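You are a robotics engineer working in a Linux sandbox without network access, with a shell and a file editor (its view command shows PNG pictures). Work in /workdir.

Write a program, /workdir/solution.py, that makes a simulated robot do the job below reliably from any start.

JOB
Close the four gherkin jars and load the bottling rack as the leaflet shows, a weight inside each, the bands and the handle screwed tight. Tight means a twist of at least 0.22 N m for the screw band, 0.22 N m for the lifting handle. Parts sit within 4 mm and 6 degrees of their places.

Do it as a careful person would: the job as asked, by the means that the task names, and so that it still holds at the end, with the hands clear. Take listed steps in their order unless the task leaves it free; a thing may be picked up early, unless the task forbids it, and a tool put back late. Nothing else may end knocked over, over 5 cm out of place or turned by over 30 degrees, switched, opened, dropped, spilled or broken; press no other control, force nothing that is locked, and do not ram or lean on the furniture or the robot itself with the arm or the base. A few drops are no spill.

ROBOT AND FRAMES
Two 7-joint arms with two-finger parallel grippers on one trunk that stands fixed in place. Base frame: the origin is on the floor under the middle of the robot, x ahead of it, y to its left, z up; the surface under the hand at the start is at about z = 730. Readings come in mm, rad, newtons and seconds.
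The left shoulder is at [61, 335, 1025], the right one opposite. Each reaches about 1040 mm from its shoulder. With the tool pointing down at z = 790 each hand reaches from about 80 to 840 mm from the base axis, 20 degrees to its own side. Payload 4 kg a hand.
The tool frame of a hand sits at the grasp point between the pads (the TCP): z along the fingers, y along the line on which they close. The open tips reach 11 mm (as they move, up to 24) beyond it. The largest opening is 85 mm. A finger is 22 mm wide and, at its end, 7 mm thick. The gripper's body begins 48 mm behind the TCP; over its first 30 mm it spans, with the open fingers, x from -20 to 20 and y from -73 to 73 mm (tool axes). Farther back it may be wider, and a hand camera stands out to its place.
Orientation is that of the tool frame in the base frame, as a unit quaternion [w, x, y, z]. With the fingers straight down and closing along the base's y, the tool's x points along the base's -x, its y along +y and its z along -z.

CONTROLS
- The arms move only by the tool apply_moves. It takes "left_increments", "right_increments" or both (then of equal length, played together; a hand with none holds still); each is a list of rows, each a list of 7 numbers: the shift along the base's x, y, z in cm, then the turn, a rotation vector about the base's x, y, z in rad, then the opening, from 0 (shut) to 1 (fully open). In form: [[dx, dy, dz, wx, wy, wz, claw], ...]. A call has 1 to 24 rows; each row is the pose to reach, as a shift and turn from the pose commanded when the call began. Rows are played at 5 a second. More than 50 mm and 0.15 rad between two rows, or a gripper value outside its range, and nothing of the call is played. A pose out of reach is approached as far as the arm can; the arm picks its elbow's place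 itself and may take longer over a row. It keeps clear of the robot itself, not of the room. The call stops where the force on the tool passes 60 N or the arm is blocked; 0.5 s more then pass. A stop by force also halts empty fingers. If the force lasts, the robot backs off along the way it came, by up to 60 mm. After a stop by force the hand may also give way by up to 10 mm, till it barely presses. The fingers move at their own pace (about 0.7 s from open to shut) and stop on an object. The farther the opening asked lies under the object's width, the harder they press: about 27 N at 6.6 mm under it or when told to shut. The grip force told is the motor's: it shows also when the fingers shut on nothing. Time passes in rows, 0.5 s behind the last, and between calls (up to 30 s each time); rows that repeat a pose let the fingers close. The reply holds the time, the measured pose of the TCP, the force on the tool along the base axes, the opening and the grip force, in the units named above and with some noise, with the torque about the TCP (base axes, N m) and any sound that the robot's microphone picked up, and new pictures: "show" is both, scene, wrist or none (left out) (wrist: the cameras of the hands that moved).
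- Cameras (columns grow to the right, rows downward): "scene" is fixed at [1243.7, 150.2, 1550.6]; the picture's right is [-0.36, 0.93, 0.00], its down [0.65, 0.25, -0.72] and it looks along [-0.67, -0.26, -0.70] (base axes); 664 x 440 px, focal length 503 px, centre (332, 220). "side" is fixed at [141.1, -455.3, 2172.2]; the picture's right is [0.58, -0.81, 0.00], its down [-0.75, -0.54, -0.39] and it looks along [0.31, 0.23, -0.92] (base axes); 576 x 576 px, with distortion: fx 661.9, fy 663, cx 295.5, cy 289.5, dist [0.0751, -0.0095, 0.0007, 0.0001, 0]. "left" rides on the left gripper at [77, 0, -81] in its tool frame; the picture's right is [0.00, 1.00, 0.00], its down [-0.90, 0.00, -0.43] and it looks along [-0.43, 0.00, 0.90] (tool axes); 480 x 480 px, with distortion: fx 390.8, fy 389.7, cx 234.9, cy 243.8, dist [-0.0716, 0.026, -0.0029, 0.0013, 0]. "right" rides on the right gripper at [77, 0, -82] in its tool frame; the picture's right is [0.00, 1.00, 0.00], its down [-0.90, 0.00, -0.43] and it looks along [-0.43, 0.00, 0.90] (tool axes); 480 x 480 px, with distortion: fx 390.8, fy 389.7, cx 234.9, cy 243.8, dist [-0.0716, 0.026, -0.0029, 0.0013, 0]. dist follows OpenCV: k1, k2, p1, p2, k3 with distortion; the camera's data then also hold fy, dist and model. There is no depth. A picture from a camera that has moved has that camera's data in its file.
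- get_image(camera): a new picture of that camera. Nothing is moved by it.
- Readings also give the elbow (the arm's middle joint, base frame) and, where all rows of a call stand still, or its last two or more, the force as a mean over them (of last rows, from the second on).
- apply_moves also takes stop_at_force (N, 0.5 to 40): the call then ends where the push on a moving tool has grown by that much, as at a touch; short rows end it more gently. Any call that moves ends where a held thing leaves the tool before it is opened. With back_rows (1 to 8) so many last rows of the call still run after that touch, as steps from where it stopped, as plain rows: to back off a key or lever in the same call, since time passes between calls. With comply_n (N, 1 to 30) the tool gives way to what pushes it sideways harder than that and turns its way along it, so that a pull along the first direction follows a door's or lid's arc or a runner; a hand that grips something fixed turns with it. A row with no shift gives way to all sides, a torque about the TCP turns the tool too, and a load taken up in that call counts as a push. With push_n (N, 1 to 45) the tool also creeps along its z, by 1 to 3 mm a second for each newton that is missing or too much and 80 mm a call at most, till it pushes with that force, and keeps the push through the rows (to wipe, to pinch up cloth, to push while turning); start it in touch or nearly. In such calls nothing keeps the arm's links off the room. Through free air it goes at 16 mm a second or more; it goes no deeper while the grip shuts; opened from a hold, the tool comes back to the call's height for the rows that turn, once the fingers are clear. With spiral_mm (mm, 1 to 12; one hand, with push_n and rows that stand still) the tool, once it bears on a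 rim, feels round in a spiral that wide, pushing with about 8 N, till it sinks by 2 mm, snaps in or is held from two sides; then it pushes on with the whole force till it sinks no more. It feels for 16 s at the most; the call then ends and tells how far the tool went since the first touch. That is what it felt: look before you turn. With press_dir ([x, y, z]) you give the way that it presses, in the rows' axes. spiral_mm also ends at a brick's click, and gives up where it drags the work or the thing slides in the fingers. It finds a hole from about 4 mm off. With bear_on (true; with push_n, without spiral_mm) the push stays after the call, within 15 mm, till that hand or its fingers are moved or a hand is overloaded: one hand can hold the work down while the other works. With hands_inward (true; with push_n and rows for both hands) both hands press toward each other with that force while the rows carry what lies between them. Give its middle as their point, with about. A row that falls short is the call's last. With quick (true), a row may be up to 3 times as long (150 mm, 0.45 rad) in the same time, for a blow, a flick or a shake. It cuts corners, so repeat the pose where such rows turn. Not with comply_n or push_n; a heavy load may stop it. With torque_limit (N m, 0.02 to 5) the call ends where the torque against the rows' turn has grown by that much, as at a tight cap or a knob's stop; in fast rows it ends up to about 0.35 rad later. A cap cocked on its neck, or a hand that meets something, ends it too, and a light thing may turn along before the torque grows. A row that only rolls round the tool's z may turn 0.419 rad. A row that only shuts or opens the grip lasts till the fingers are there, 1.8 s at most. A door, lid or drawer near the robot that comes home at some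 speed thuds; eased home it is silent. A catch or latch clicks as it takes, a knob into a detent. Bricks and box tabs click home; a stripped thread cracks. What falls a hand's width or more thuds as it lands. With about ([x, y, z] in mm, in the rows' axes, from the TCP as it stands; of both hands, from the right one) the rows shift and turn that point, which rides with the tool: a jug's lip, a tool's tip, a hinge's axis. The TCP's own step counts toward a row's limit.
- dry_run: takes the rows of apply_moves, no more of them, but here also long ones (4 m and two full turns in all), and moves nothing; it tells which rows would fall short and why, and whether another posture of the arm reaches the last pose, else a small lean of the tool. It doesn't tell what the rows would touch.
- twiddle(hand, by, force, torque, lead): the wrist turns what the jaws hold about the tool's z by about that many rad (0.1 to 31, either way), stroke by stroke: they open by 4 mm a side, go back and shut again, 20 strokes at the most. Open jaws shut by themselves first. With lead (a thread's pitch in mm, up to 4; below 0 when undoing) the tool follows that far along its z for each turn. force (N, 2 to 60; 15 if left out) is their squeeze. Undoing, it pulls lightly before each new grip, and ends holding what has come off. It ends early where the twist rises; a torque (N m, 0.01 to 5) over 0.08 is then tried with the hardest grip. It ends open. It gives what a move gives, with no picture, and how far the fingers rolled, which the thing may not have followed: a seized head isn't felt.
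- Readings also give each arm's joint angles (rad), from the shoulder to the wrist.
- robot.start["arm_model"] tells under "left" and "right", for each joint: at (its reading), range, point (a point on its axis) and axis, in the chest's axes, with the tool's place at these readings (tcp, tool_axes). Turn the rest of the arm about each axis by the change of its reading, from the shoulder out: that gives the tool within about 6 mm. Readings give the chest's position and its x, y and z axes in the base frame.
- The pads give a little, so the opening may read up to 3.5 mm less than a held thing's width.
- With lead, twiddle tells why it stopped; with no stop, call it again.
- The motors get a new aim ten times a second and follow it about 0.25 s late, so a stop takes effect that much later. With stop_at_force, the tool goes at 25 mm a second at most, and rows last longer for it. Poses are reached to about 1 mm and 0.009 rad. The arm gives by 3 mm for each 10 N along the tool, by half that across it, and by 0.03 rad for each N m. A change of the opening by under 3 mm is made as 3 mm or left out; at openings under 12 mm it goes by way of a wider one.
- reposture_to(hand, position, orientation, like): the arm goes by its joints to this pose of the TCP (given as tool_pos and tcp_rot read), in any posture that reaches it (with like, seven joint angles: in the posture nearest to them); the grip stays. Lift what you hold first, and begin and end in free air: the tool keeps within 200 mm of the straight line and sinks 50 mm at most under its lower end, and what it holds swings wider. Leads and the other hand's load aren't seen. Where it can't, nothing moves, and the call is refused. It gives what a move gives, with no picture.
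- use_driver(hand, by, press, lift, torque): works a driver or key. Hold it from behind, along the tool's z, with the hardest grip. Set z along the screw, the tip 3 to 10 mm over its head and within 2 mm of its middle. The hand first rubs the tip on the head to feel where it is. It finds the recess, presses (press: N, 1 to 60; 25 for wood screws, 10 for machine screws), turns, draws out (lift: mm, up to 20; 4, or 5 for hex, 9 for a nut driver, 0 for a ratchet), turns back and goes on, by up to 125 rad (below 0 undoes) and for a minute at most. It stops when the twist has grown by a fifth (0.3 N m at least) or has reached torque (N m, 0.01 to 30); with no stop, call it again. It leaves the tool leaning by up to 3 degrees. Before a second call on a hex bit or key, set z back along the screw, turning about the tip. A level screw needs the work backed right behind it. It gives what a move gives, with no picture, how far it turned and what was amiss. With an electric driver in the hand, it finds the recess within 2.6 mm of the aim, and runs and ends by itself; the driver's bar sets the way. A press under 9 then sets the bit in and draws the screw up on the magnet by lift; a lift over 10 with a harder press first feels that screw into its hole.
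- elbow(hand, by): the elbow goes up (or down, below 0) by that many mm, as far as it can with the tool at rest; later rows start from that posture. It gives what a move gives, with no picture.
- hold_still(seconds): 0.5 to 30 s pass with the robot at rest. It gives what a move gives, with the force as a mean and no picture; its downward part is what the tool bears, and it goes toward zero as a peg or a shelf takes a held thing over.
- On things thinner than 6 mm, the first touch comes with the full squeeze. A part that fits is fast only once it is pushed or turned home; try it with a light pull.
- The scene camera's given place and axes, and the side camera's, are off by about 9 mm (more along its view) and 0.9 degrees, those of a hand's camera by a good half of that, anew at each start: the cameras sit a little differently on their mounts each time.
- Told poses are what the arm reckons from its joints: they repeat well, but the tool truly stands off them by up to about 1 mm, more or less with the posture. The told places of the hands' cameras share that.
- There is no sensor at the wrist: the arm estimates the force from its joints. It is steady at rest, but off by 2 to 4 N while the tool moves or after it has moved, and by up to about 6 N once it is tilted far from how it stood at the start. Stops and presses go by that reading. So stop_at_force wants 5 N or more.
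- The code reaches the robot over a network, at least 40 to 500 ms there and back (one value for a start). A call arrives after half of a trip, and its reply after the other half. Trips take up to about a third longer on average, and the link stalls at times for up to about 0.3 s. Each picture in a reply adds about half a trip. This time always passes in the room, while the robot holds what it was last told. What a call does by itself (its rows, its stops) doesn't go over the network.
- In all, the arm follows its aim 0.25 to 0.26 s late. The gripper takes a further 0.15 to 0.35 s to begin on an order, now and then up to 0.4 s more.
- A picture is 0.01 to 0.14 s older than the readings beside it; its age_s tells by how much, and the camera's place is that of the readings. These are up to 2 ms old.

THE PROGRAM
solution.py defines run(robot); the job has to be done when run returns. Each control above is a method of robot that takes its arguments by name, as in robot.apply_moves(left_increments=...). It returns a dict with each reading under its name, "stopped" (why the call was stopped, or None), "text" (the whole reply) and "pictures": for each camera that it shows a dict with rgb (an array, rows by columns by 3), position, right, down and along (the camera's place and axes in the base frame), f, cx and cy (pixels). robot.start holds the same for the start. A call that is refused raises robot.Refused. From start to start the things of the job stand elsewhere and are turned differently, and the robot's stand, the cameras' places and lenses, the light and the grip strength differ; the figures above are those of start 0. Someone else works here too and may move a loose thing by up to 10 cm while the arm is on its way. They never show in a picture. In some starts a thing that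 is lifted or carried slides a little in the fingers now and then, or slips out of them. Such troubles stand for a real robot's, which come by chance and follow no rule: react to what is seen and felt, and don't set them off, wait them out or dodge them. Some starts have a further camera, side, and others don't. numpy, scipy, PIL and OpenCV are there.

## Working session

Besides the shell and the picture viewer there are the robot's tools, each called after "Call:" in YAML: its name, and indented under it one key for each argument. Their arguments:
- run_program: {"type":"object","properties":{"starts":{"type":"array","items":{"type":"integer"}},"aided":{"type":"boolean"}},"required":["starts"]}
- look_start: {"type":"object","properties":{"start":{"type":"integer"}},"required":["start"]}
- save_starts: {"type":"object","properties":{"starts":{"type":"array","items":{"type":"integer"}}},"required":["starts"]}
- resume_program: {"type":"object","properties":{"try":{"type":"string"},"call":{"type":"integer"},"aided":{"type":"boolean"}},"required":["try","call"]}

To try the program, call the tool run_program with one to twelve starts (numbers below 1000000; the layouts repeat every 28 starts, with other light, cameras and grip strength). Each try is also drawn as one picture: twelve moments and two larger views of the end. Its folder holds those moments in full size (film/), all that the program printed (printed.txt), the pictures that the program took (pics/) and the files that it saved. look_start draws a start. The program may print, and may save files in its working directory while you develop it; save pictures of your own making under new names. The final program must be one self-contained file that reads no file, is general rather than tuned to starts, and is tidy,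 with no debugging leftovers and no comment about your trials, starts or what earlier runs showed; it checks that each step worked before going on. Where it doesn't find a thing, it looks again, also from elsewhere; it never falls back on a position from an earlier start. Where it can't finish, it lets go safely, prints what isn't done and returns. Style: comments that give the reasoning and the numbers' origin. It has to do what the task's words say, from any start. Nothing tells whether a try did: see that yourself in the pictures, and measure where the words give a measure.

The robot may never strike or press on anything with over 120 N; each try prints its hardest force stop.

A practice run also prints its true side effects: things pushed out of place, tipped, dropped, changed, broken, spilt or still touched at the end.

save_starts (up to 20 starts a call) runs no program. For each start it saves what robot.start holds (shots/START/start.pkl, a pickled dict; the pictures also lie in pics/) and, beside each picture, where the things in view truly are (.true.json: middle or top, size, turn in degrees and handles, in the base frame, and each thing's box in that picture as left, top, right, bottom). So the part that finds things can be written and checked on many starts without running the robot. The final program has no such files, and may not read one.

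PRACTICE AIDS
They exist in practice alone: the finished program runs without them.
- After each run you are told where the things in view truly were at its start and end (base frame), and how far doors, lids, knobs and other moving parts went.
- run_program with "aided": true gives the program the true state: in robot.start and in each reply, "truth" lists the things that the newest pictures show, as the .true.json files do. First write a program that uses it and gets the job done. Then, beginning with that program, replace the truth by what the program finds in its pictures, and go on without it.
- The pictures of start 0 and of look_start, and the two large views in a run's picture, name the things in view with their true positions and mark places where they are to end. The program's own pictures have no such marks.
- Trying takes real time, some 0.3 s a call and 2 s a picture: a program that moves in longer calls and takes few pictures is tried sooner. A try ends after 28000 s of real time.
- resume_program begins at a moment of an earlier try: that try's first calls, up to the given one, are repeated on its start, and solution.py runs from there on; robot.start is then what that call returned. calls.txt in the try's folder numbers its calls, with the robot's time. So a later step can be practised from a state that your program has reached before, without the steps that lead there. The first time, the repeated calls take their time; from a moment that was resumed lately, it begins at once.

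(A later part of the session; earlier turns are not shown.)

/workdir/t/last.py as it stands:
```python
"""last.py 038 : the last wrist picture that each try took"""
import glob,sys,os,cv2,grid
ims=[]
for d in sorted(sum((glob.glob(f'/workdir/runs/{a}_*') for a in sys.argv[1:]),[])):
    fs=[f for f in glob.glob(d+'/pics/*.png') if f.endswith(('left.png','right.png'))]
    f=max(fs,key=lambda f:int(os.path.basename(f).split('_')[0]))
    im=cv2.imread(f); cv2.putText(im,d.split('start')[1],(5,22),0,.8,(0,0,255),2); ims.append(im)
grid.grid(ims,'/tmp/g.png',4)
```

View /tmp/g.png

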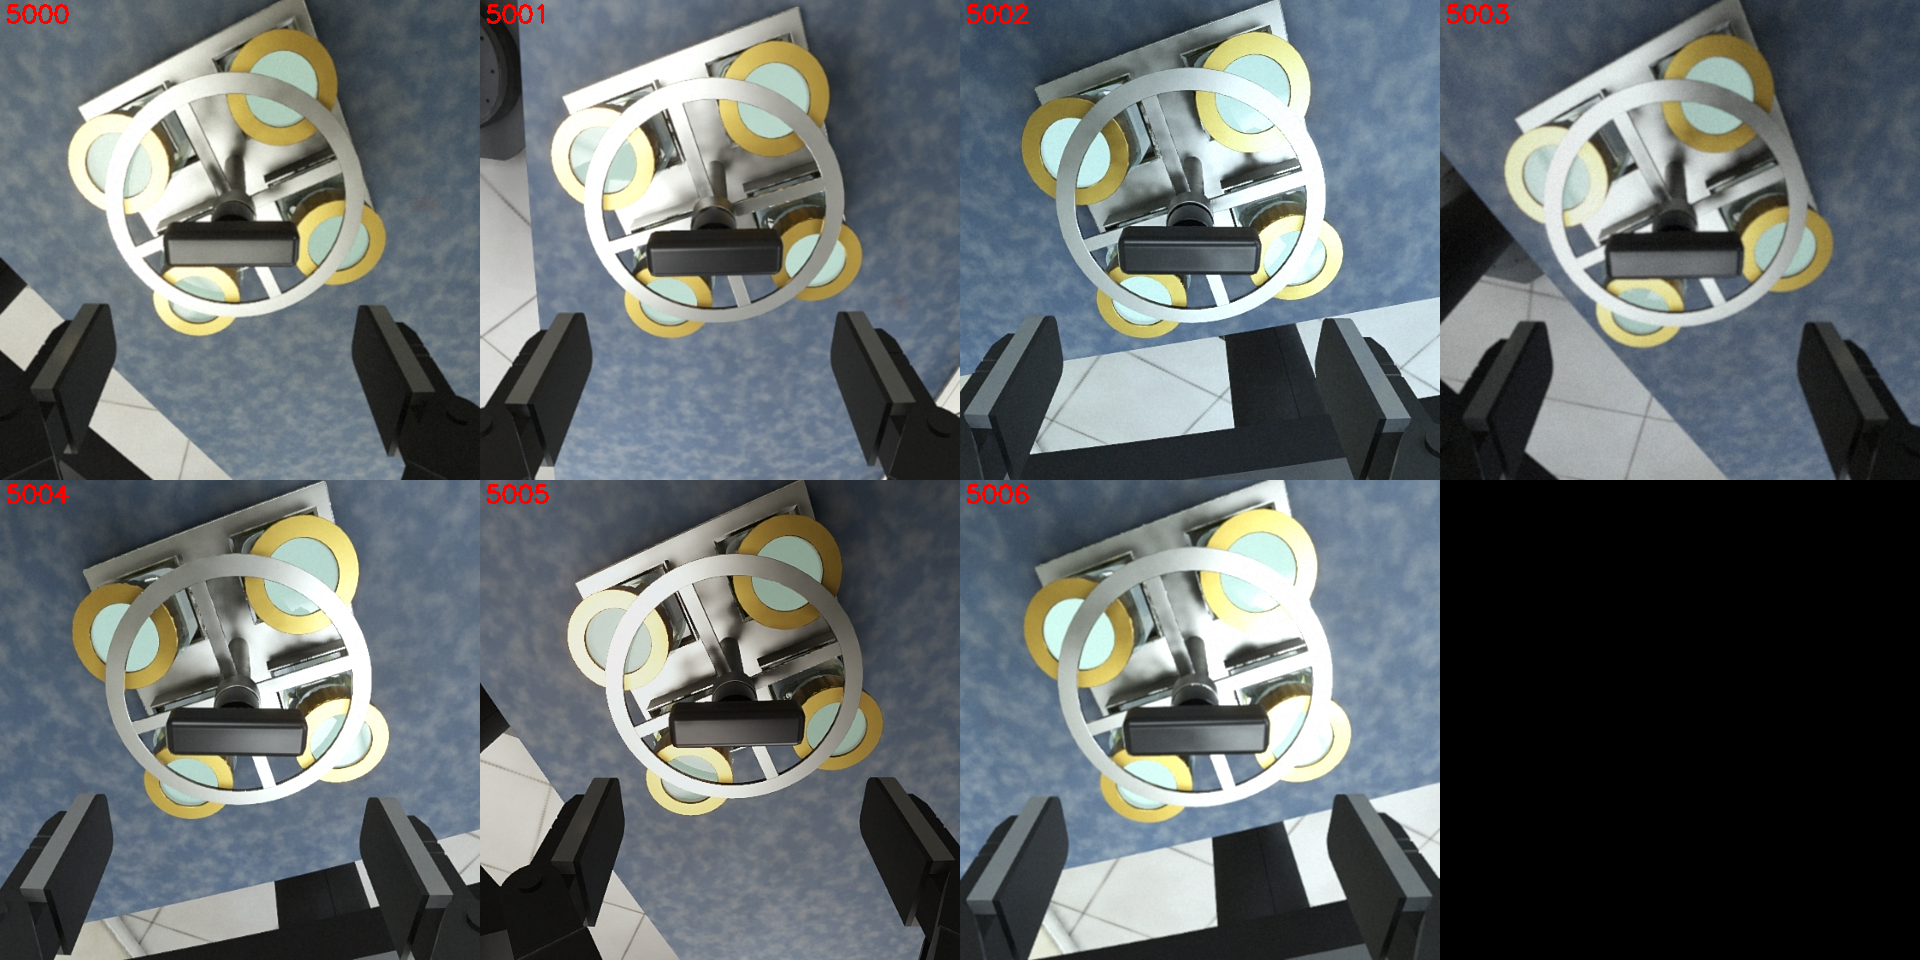

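Call:
run_program:
  starts: [5007,5008,5009,5010,5011,5012,5013]

```text
start 5007: the program ran to its end; ended at 1186 s after 467 calls; force stops 0; side effects: none; picture: runs/039_start5007/film.png
truly, at the start (base frame, mm): bottling rack middle [714.0, -6.0, 799.0], turned -91.0 degrees; square gherkin jar middle [772.0, 159.0, 775.0], turned -117.0 degrees; pickle weight middle [491.0, -36.0, 740.0], turned -168.0 degrees; glass lid middle [614.0, 359.0, 736.0], turned 139.0 degrees; square gherkin jar middle [698.0, 242.0, 775.0], turned -10.0 degrees; pickle weight middle [561.0, -105.0, 740.0], turned -95.0 degrees; glass lid middle [561.0, 93.0, 736.0], turned -35.0 degrees; square gherkin jar middle [765.0, 346.0, 775.0], turned 178.0 degrees; pickle weight middle [609.0, 250.0, 740.0], turned -48.0 degrees; glass lid middle [812.0, 480.0, 736.0], turned 63.0 degrees; square gherkin jar middle [674.0, 444.0, 775.0], turned 117.0 degrees; pickle weight middle [516.0, 243.0, 740.0], turned 95.0 degrees; glass lid middle [658.0, 134.0, 736.0], turned 13.0 degrees; hold-down ring middle [560.0, -450.0, 739.0], turned 126.0 degrees; screw band middle [886.0, 7.0, 741.0], turned -69.0 degrees; screw band middle [672.0, -297.0, 741.0], turned 167.0 degrees
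truly, at the end (base frame, mm): bottling rack middle [569.0, 0.0, 799.0], turned -91.0 degrees; square gherkin jar middle [522.0, -46.0, 782.0], turned -90.0 degrees; pickle weight middle [619.0, 47.0, 809.0], turned 109.0 degrees; glass lid middle [618.0, 46.0, 827.0], turned 33.0 degrees; square gherkin jar middle [618.0, 46.0, 782.0], turned -90.0 degrees; pickle weight middle [618.0, -47.0, 809.0], turned 42.0 degrees; glass lid middle [524.0, 48.0, 827.0], turned -85.0 degrees; square gherkin jar middle [616.0, -47.0, 782.0], turned -180.0 degrees; pickle weight middle [522.0, -45.0, 809.0], turned -20.0 degrees; glass lid middle [523.0, -46.0, 827.0], turned 64.0 degrees; square gherkin jar middle [524.0, 48.0, 782.0], turned 90.0 degrees; pickle weight middle [523.0, 48.0, 809.0], turned 71.0 degrees; glass lid middle [617.0, -47.0, 827.0], turned 43.0 degrees; hold-down ring middle [569.0, 1.0, 845.0], turned -179.0 degrees; screw band middle [524.0, 48.0, 824.0], turned 80.0 degrees; screw band middle [616.0, -47.0, 824.0], turned -10.0 degrees
Setback: the fingers didn't get hold of the weight
Setback: the rack isn't where it was
The band is tight after 1.5 turns: 0.73 N m.
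The band is tight after 1.5 turns: 0.51 N m.
The band is tight after 1.5 turns: 0.81 N m.
The band is tight after 1.6 turns: 0.76 N m.
The handle is tight after 4.0 turns: 0.56 N m.
The rack is loaded, with the bands and the handle tight.

start 5008: the program ran to its end; ended at 939 s after 335 calls; force stops 0; side effects: none; picture: runs/039_start5008/film.png
truly, at the start (base frame, mm): bottling rack middle [588.0, -8.0, 799.0], turned -11.0 degrees; square gherkin jar middle [751.0, 162.0, 775.0], turned 10.0 degrees; pickle weight middle [537.0, 433.0, 740.0], turned -124.0 degrees; glass lid middle [667.0, 158.0, 736.0], turned -143.0 degrees; square gherkin jar middle [548.0, 539.0, 775.0], turned -42.0 degrees; pickle weight middle [623.0, 285.0, 740.0], turned -128.0 degrees; glass lid middle [549.0, 208.0, 736.0], turned 4.0 degrees; square gherkin jar middle [612.0, 442.0, 775.0], turned 84.0 degrees; pickle weight middle [502.0, 331.0, 740.0], turned -98.0 degrees; glass lid middle [425.0, 181.0, 736.0], turned -111.0 degrees; square gherkin jar middle [790.0, 257.0, 775.0], turned -127.0 degrees; pickle weight middle [749.0, 409.0, 740.0], turned -160.0 degrees; glass lid middle [394.0, 341.0, 736.0], turned -161.0 degrees; hold-down ring middle [494.0, -384.0, 739.0], turned -173.0 degrees; screw band middle [473.0, -233.0, 741.0], turned -109.0 degrees; screw band middle [569.0, -194.0, 741.0], turned -70.0 degrees
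truly, at the end (base frame, mm): bottling rack middle [588.0, -8.0, 799.0], turned -11.0 degrees; square gherkin jar middle [625.0, -64.0, 782.0], turned 79.0 degrees; pickle weight middle [644.0, 30.0, 809.0], turned 109.0 degrees; glass lid middle [626.0, -65.0, 827.0], turned -55.0 degrees; square gherkin jar middle [552.0, 47.0, 782.0], turned -100.0 degrees; pickle weight middle [534.0, -46.0, 809.0], turned -121.0 degrees; glass lid middle [644.0, 29.0, 827.0], turned -97.0 degrees; square gherkin jar middle [644.0, 29.0, 782.0], turned -10.0 degrees; pickle weight middle [551.0, 47.0, 809.0], turned -129.0 degrees; glass lid middle [534.0, -46.0, 827.0], turned -82.0 degrees; square gherkin jar middle [533.0, -46.0, 782.0], turned -100.0 degrees; pickle weight middle [626.0, -64.0, 809.0], turned -91.0 degrees; glass lid middle [551.0, 46.0, 827.0], turned 171.0 degrees; hold-down ring middle [588.0, -8.0, 845.0], turned 169.0 degrees; screw band middle [533.0, -46.0, 824.0], turned 115.0 degrees; screw band middle [625.0, -64.0, 824.0], turned 89.0 degrees
The band is tight after 1.5 turns: 0.61 N m.
The band is tight after 1.5 turns: 0.86 N m.
The band is tight after 1.5 turns: 0.51 N m.
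The band is tight after 1.5 turns: 0.48 N m.
The handle is tight after 4.1 turns: 0.77 N m.
The rack is loaded, with the bands and the handle tight.

start 5009: the program ran to its end; ended at 1074 s after 401 calls; force stops 0; side effects: none; picture: runs/039_start5009/film.png
truly, at the start (base frame, mm): bottling rack middle [596.0, -166.0, 799.0], turned -94.0 degrees; square gherkin jar middle [663.0, 8.0, 775.0], turned -151.0 degrees; pickle weight middle [448.0, -63.0, 740.0], turned -158.0 degrees; glass lid middle [424.0, -248.0, 736.0], turned 25.0 degrees; square gherkin jar middle [759.0, 55.0, 775.0], turned 76.0 degrees; pickle weight middle [402.0, 228.0, 740.0], turned 85.0 degrees; glass lid middle [557.0, 110.0, 736.0], turned -162.0 degrees; square gherkin jar middle [818.0, -161.0, 775.0], turned 58.0 degrees; pickle weight middle [407.0, 135.0, 740.0], turned -3.0 degrees; glass lid middle [629.0, 151.0, 736.0], turned 1.0 degrees; square gherkin jar middle [824.0, 274.0, 775.0], turned 148.0 degrees; pickle weight middle [542.0, 193.0, 740.0], turned -90.0 degrees; glass lid middle [469.0, 103.0, 736.0], turned 90.0 degrees; hold-down ring middle [477.0, -544.0, 739.0], turned -128.0 degrees; screw band middle [516.0, -339.0, 741.0], turned 36.0 degrees; screw band middle [608.0, -369.0, 741.0], turned -84.0 degrees
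truly, at the end (base frame, mm): bottling rack middle [491.0, -100.0, 799.0], turned -98.0 degrees; square gherkin jar middle [544.0, -61.0, 782.0], turned 172.0 degrees; pickle weight middle [437.0, -140.0, 809.0], turned -131.0 degrees; glass lid middle [438.0, -140.0, 827.0], turned 82.0 degrees; square gherkin jar middle [451.0, -47.0, 782.0], turned 83.0 degrees; pickle weight middle [546.0, -60.0, 809.0], turned 168.0 degrees; glass lid middle [531.0, -153.0, 827.0], turned -167.0 degrees; square gherkin jar middle [438.0, -141.0, 782.0], turned 83.0 degrees; pickle weight middle [450.0, -48.0, 809.0], turned -79.0 degrees; glass lid middle [544.0, -61.0, 827.0], turned -105.0 degrees; square gherkin jar middle [532.0, -154.0, 782.0], turned 172.0 degrees; pickle weight middle [532.0, -155.0, 809.0], turned -13.0 degrees; glass lid middle [451.0, -48.0, 827.0], turned 71.0 degrees; hold-down ring middle [491.0, -100.0, 845.0], turned -98.0 degrees; screw band middle [532.0, -154.0, 824.0], turned -148.0 degrees; screw band middle [438.0, -141.0, 824.0], turned 117.0 degrees
The band is tight after 1.5 turns: 0.87 N m.
The band is tight after 1.5 turns: 0.56 N m.
The band is tight after 1.6 turns: 0.70 N m.
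The band is tight after 1.6 turns: 0.63 N m.
The handle is tight after 4.0 turns: 0.71 N m.
The rack is loaded, with the bands and the handle tight.

start 5010: the program ran to its end; ended at 995 s after 378 calls; force stops 0; side effects: none; picture: runs/039_start5010/film.png
truly, at the start (base frame, mm): bottling rack middle [657.0, -62.0, 799.0], turned -84.0 degrees; square gherkin jar middle [596.0, 113.0, 775.0], turned -25.0 degrees; pickle weight middle [653.0, 289.0, 740.0], turned 179.0 degrees; glass lid middle [484.0, 9.0, 736.0], turned 12.0 degrees; square gherkin jar middle [572.0, 228.0, 775.0], turned 116.0 degrees; pickle weight middle [498.0, 140.0, 740.0], turned -55.0 degrees; glass lid middle [475.0, 335.0, 736.0], turned 106.0 degrees; square gherkin jar middle [681.0, 490.0, 775.0], turned 56.0 degrees; pickle weight middle [530.0, 415.0, 740.0], turned 101.0 degrees; glass lid middle [654.0, 203.0, 736.0], turned -90.0 degrees; square gherkin jar middle [709.0, 83.0, 775.0], turned 90.0 degrees; pickle weight middle [746.0, 221.0, 740.0], turned -130.0 degrees; glass lid middle [474.0, 236.0, 736.0], turned 23.0 degrees; hold-down ring middle [536.0, -342.0, 739.0], turned 99.0 degrees; screw band middle [754.0, -220.0, 741.0], turned -96.0 degrees; screw band middle [671.0, -278.0, 741.0], turned -87.0 degrees
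truly, at the end (base frame, mm): bottling rack middle [550.0, -31.0, 799.0], turned -84.0 degrees; square gherkin jar middle [592.0, 21.0, 782.0], turned -83.0 degrees; pickle weight middle [601.0, -74.0, 809.0], turned -108.0 degrees; glass lid middle [508.0, -82.0, 827.0], turned 28.0 degrees; square gherkin jar middle [499.0, 11.0, 782.0], turned 96.0 degrees; pickle weight middle [498.0, 11.0, 809.0], turned -68.0 degrees; glass lid middle [499.0, 11.0, 827.0], turned 69.0 degrees; square gherkin jar middle [508.0, -82.0, 782.0], turned 7.0 degrees; pickle weight middle [593.0, 22.0, 809.0], turned -12.0 degrees; glass lid middle [601.0, -74.0, 827.0], turned -67.0 degrees; square gherkin jar middle [601.0, -73.0, 782.0], turned 96.0 degrees; pickle weight middle [508.0, -82.0, 809.0], turned -105.0 degrees; glass lid middle [591.0, 21.0, 827.0], turned -65.0 degrees; hold-down ring middle [550.0, -31.0, 845.0], turned 95.0 degrees; screw band middle [508.0, -82.0, 824.0], turned 60.0 degrees; screw band middle [601.0, -73.0, 824.0], turned 103.0 degrees
The band is tight after 1.6 turns: 0.69 N m.
The band is tight after 1.6 turns: 0.56 N m.
The band is tight after 1.5 turns: 0.57 N m.
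The band is tight after 1.6 turns: 0.63 N m.
The handle is tight after 4.0 turns: 0.67 N m.
The rack is loaded, with the bands and the handle tight.

start 5011: the program ran to its end; ended at 962 s after 359 calls; force stops 0; side effects: none; picture: runs/039_start5011/film.png
truly, at the start (base frame, mm): bottling rack middle [668.0, -37.0, 799.0], turned 180.0 degrees; square gherkin jar middle [654.0, 237.0, 775.0], turned 4.0 degrees; pickle weight middle [468.0, -40.0, 740.0], turned -85.0 degrees; glass lid middle [452.0, 198.0, 736.0], turned 135.0 degrees; square gherkin jar middle [762.0, 110.0, 775.0], turned 24.0 degrees; pickle weight middle [451.0, 36.0, 740.0], turned 4.0 degrees; glass lid middle [559.0, 181.0, 736.0], turned 17.0 degrees; square gherkin jar middle [517.0, 470.0, 775.0], turned 45.0 degrees; pickle weight middle [534.0, 385.0, 740.0], turned -121.0 degrees; glass lid middle [843.0, 204.0, 736.0], turned 163.0 degrees; square gherkin jar middle [489.0, 307.0, 775.0], turned 1.0 degrees; pickle weight middle [406.0, 313.0, 740.0], turned 103.0 degrees; glass lid middle [646.0, 332.0, 736.0], turned -94.0 degrees; hold-down ring middle [470.0, -375.0, 739.0], turned -89.0 degrees; screw band middle [476.0, -192.0, 741.0], turned -172.0 degrees; screw band middle [575.0, -220.0, 741.0], turned -169.0 degrees
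truly, at the end (base frame, mm): bottling rack middle [570.0, 1.0, 799.0], turned 174.0 degrees; square gherkin jar middle [611.0, -50.0, 782.0], turned 84.0 degrees; pickle weight middle [610.0, -51.0, 809.0], turned 42.0 degrees; glass lid middle [528.0, 52.0, 827.0], turned 129.0 degrees; square gherkin jar middle [519.0, -42.0, 782.0], turned -5.0 degrees; pickle weight middle [519.0, -42.0, 809.0], turned 47.0 degrees; glass lid middle [622.0, 42.0, 827.0], turned -85.0 degrees; square gherkin jar middle [621.0, 43.0, 782.0], turned -95.0 degrees; pickle weight middle [620.0, 43.0, 809.0], turned 124.0 degrees; glass lid middle [520.0, -42.0, 827.0], turned -175.0 degrees; square gherkin jar middle [528.0, 53.0, 782.0], turned -5.0 degrees; pickle weight middle [527.0, 53.0, 809.0], turned 72.0 degrees; glass lid middle [611.0, -51.0, 827.0], turned -19.0 degrees; hold-down ring middle [570.0, 1.0, 845.0], turned -96.0 degrees; screw band middle [519.0, -42.0, 824.0], turned 60.0 degrees; screw band middle [611.0, -50.0, 824.0], turned 2.0 degrees
The band is tight after 1.6 turns: 0.66 N m.
The band is tight after 1.6 turns: 0.51 N m.
The band is tight after 1.6 turns: 0.69 N m.
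The band is tight after 1.5 turns: 0.55 N m.
The handle is tight after 4.1 turns: 0.80 N m.
The rack is loaded, with the bands and the handle tight.

start 5012: the program ran to its end; ended at 1038 s after 395 calls; force stops 0; side effects: none; picture: runs/039_start5012/film.png
truly, at the start (base frame, mm): bottling rack middle [519.0, -120.0, 799.0], turned 88.0 degrees; square gherkin jar middle [624.0, 374.0, 775.0], turned 163.0 degrees; pickle weight middle [395.0, 230.0, 740.0], turned -73.0 degrees; glass lid middle [352.0, 307.0, 736.0], turned 178.0 degrees; square gherkin jar middle [724.0, -77.0, 775.0], turned -79.0 degrees; pickle weight middle [362.0, 110.0, 740.0], turned -123.0 degrees; glass lid middle [524.0, 294.0, 736.0], turned -13.0 degrees; square gherkin jar middle [742.0, 59.0, 775.0], turned -74.0 degrees; pickle weight middle [382.0, -16.0, 740.0], turned -157.0 degrees; glass lid middle [438.0, 68.0, 736.0], turned 91.0 degrees; square gherkin jar middle [817.0, 188.0, 775.0], turned 109.0 degrees; pickle weight middle [693.0, 287.0, 740.0], turned -150.0 degrees; glass lid middle [614.0, 252.0, 736.0], turned -89.0 degrees; hold-down ring middle [432.0, -439.0, 739.0], turned 166.0 degrees; screw band middle [372.0, -103.0, 741.0], turned -4.0 degrees; screw band middle [692.0, -289.0, 741.0], turned 37.0 degrees
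truly, at the end (base frame, mm): bottling rack middle [511.0, -80.0, 799.0], turned 79.0 degrees; square gherkin jar middle [566.0, -44.0, 782.0], turned 79.0 degrees; glass lid middle [456.0, -116.0, 827.0], turned 125.0 degrees; square gherkin jar middle [548.0, -136.0, 782.0], turned -10.0 degrees; pickle weight middle [456.0, -117.0, 809.0], turned -81.0 degrees; glass lid middle [476.0, -25.0, 827.0], turned -52.0 degrees; square gherkin jar middle [475.0, -25.0, 782.0], turned -100.0 degrees; pickle weight middle [567.0, -44.0, 809.0], turned 122.0 degrees; glass lid middle [566.0, -44.0, 827.0], turned 14.0 degrees; square gherkin jar middle [455.0, -117.0, 782.0], turned 79.0 degrees; glass lid middle [548.0, -136.0, 827.0], turned -9.0 degrees; hold-down ring middle [511.0, -81.0, 845.0], turned 169.0 degrees; screw band middle [475.0, -25.0, 824.0], turned 73.0 degrees; screw band middle [566.0, -44.0, 824.0], turned -122.0 degrees; screw band middle [455.0, -117.0, 824.0], turned 67.0 degrees; screw band middle [548.0, -136.0, 824.0], turned -102.0 degrees
Setback: the rack is no longer where it was
The band is tight after 1.5 turns: 0.49 N m.
The band is tight after 1.5 turns: 0.78 N m.
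The band is tight after 1.5 turns: 0.74 N m.
The band is tight after 1.5 turns: 0.64 N m.
The handle is tight after 4.1 turns: 0.61 N m.
The rack is loaded, with the bands and the handle tight.

start 5013: the program ran to its end; ended at 1181 s after 400 calls; force stops 0; side effects: none; picture: runs/039_start5013/film.png
truly, at the start (base frame, mm): bottling rack middle [799.0, -82.0, 799.0], turned 97.0 degrees; square gherkin jar middle [468.0, -21.0, 775.0], turned 106.0 degrees; pickle weight middle [451.0, -199.0, 740.0], turned -166.0 degrees; glass lid middle [480.0, 225.0, 736.0], turned -142.0 degrees; square gherkin jar middle [641.0, 50.0, 775.0], turned 97.0 degrees; pickle weight middle [621.0, 141.0, 740.0], turned -26.0 degrees; glass lid middle [560.0, -250.0, 736.0], turned 50.0 degrees; square gherkin jar middle [841.0, 273.0, 775.0], turned -144.0 degrees; pickle weight middle [655.0, 250.0, 740.0], turned -27.0 degrees; glass lid middle [560.0, 221.0, 736.0], turned 78.0 degrees; square gherkin jar middle [740.0, 366.0, 775.0], turned 56.0 degrees; pickle weight middle [881.0, 109.0, 740.0], turned 170.0 degrees; glass lid middle [592.0, 374.0, 736.0], turned -39.0 degrees; hold-down ring middle [470.0, -447.0, 739.0], turned -169.0 degrees; screw band middle [693.0, -289.0, 741.0], turned 72.0 degrees; screw band middle [447.0, -308.0, 741.0], turned 74.0 degrees
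truly, at the end (base frame, mm): bottling rack middle [571.0, 1.0, 799.0], turned 99.0 degrees; square gherkin jar middle [517.0, 40.0, 782.0], turned 100.0 degrees; pickle weight middle [531.0, -53.0, 809.0], turned -101.0 degrees; glass lid middle [517.0, 41.0, 827.0], turned -162.0 degrees; square gherkin jar middle [610.0, 54.0, 782.0], turned 10.0 degrees; pickle weight middle [516.0, 40.0, 809.0], turned 25.0 degrees; glass lid middle [531.0, -53.0, 827.0], turned 74.0 degrees; square gherkin jar middle [531.0, -53.0, 782.0], turned -80.0 degrees; pickle weight middle [611.0, 55.0, 809.0], turned -107.0 degrees; glass lid middle [610.0, 55.0, 827.0], turned -3.0 degrees; square gherkin jar middle [625.0, -38.0, 782.0], turned 99.0 degrees; pickle weight middle [624.0, -38.0, 809.0], turned -97.0 degrees; glass lid middle [624.0, -38.0, 827.0], turned -27.0 degrees; hold-down ring middle [571.0, 1.0, 845.0], turned -171.0 degrees; screw band middle [610.0, 54.0, 824.0], turned -53.0 degrees; screw band middle [531.0, -53.0, 824.0], turned -84.0 degrees
The band is tight after 1.5 turns: 0.63 N m.
The band is tight after 1.6 turns: 0.67 N m.
The band is tight after 1.5 turns: 0.79 N m.
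The band is tight after 1.7 turns: 0.67 N m.
The handle is tight after 4.0 turns: 0.49 N m.
The rack is loaded, with the bands and the handle tight.
```

```bash
cd /workdir && export PYTHONPATH=$PYTHONPATH:/workdir; cmp solution.py /tmp/final_v9.py && echo "solution.py unchanged"; python3 t/last.py 039; cp /tmp/g.png /tmp/g1.png
python3 - <<'E'
import glob,os,json,cv2,numpy as np,grid
ims=[]
for run in ('038_start5002','039_start5012'):
    fs=sorted([f for f in glob.glob(f'runs/{run}/pics/*.png') if f.endswith(('left.png','right.png'))],key=lambda f:int(os.path.basename(f).split('_')[0]))
    # the first picture in which gold shows up big is the first band's; go back past the lids
    print(run,len(fs))
    small=[cv2.resize(cv2.imread(f),(160,160)) for f in fs[18:]]
    for s,f in zip(small,fs[18:]): cv2.putText(s,os.path.basename(f).split('_')[0],(2,14),0,.5,(0,0,255),2)
    ims+=small[:48]+[np.zeros((160,160,3),np.uint8)]*(48-len(small[:48]))
rows=[np.hstack(ims[i:i+12]) for i in range(0,len(ims),12)]
cv2.imwrite('/tmp/g2.png',np.vstack(rows))
E
```

```text
solution.py unchanged
038_start5002 88
039_start5012 104
```

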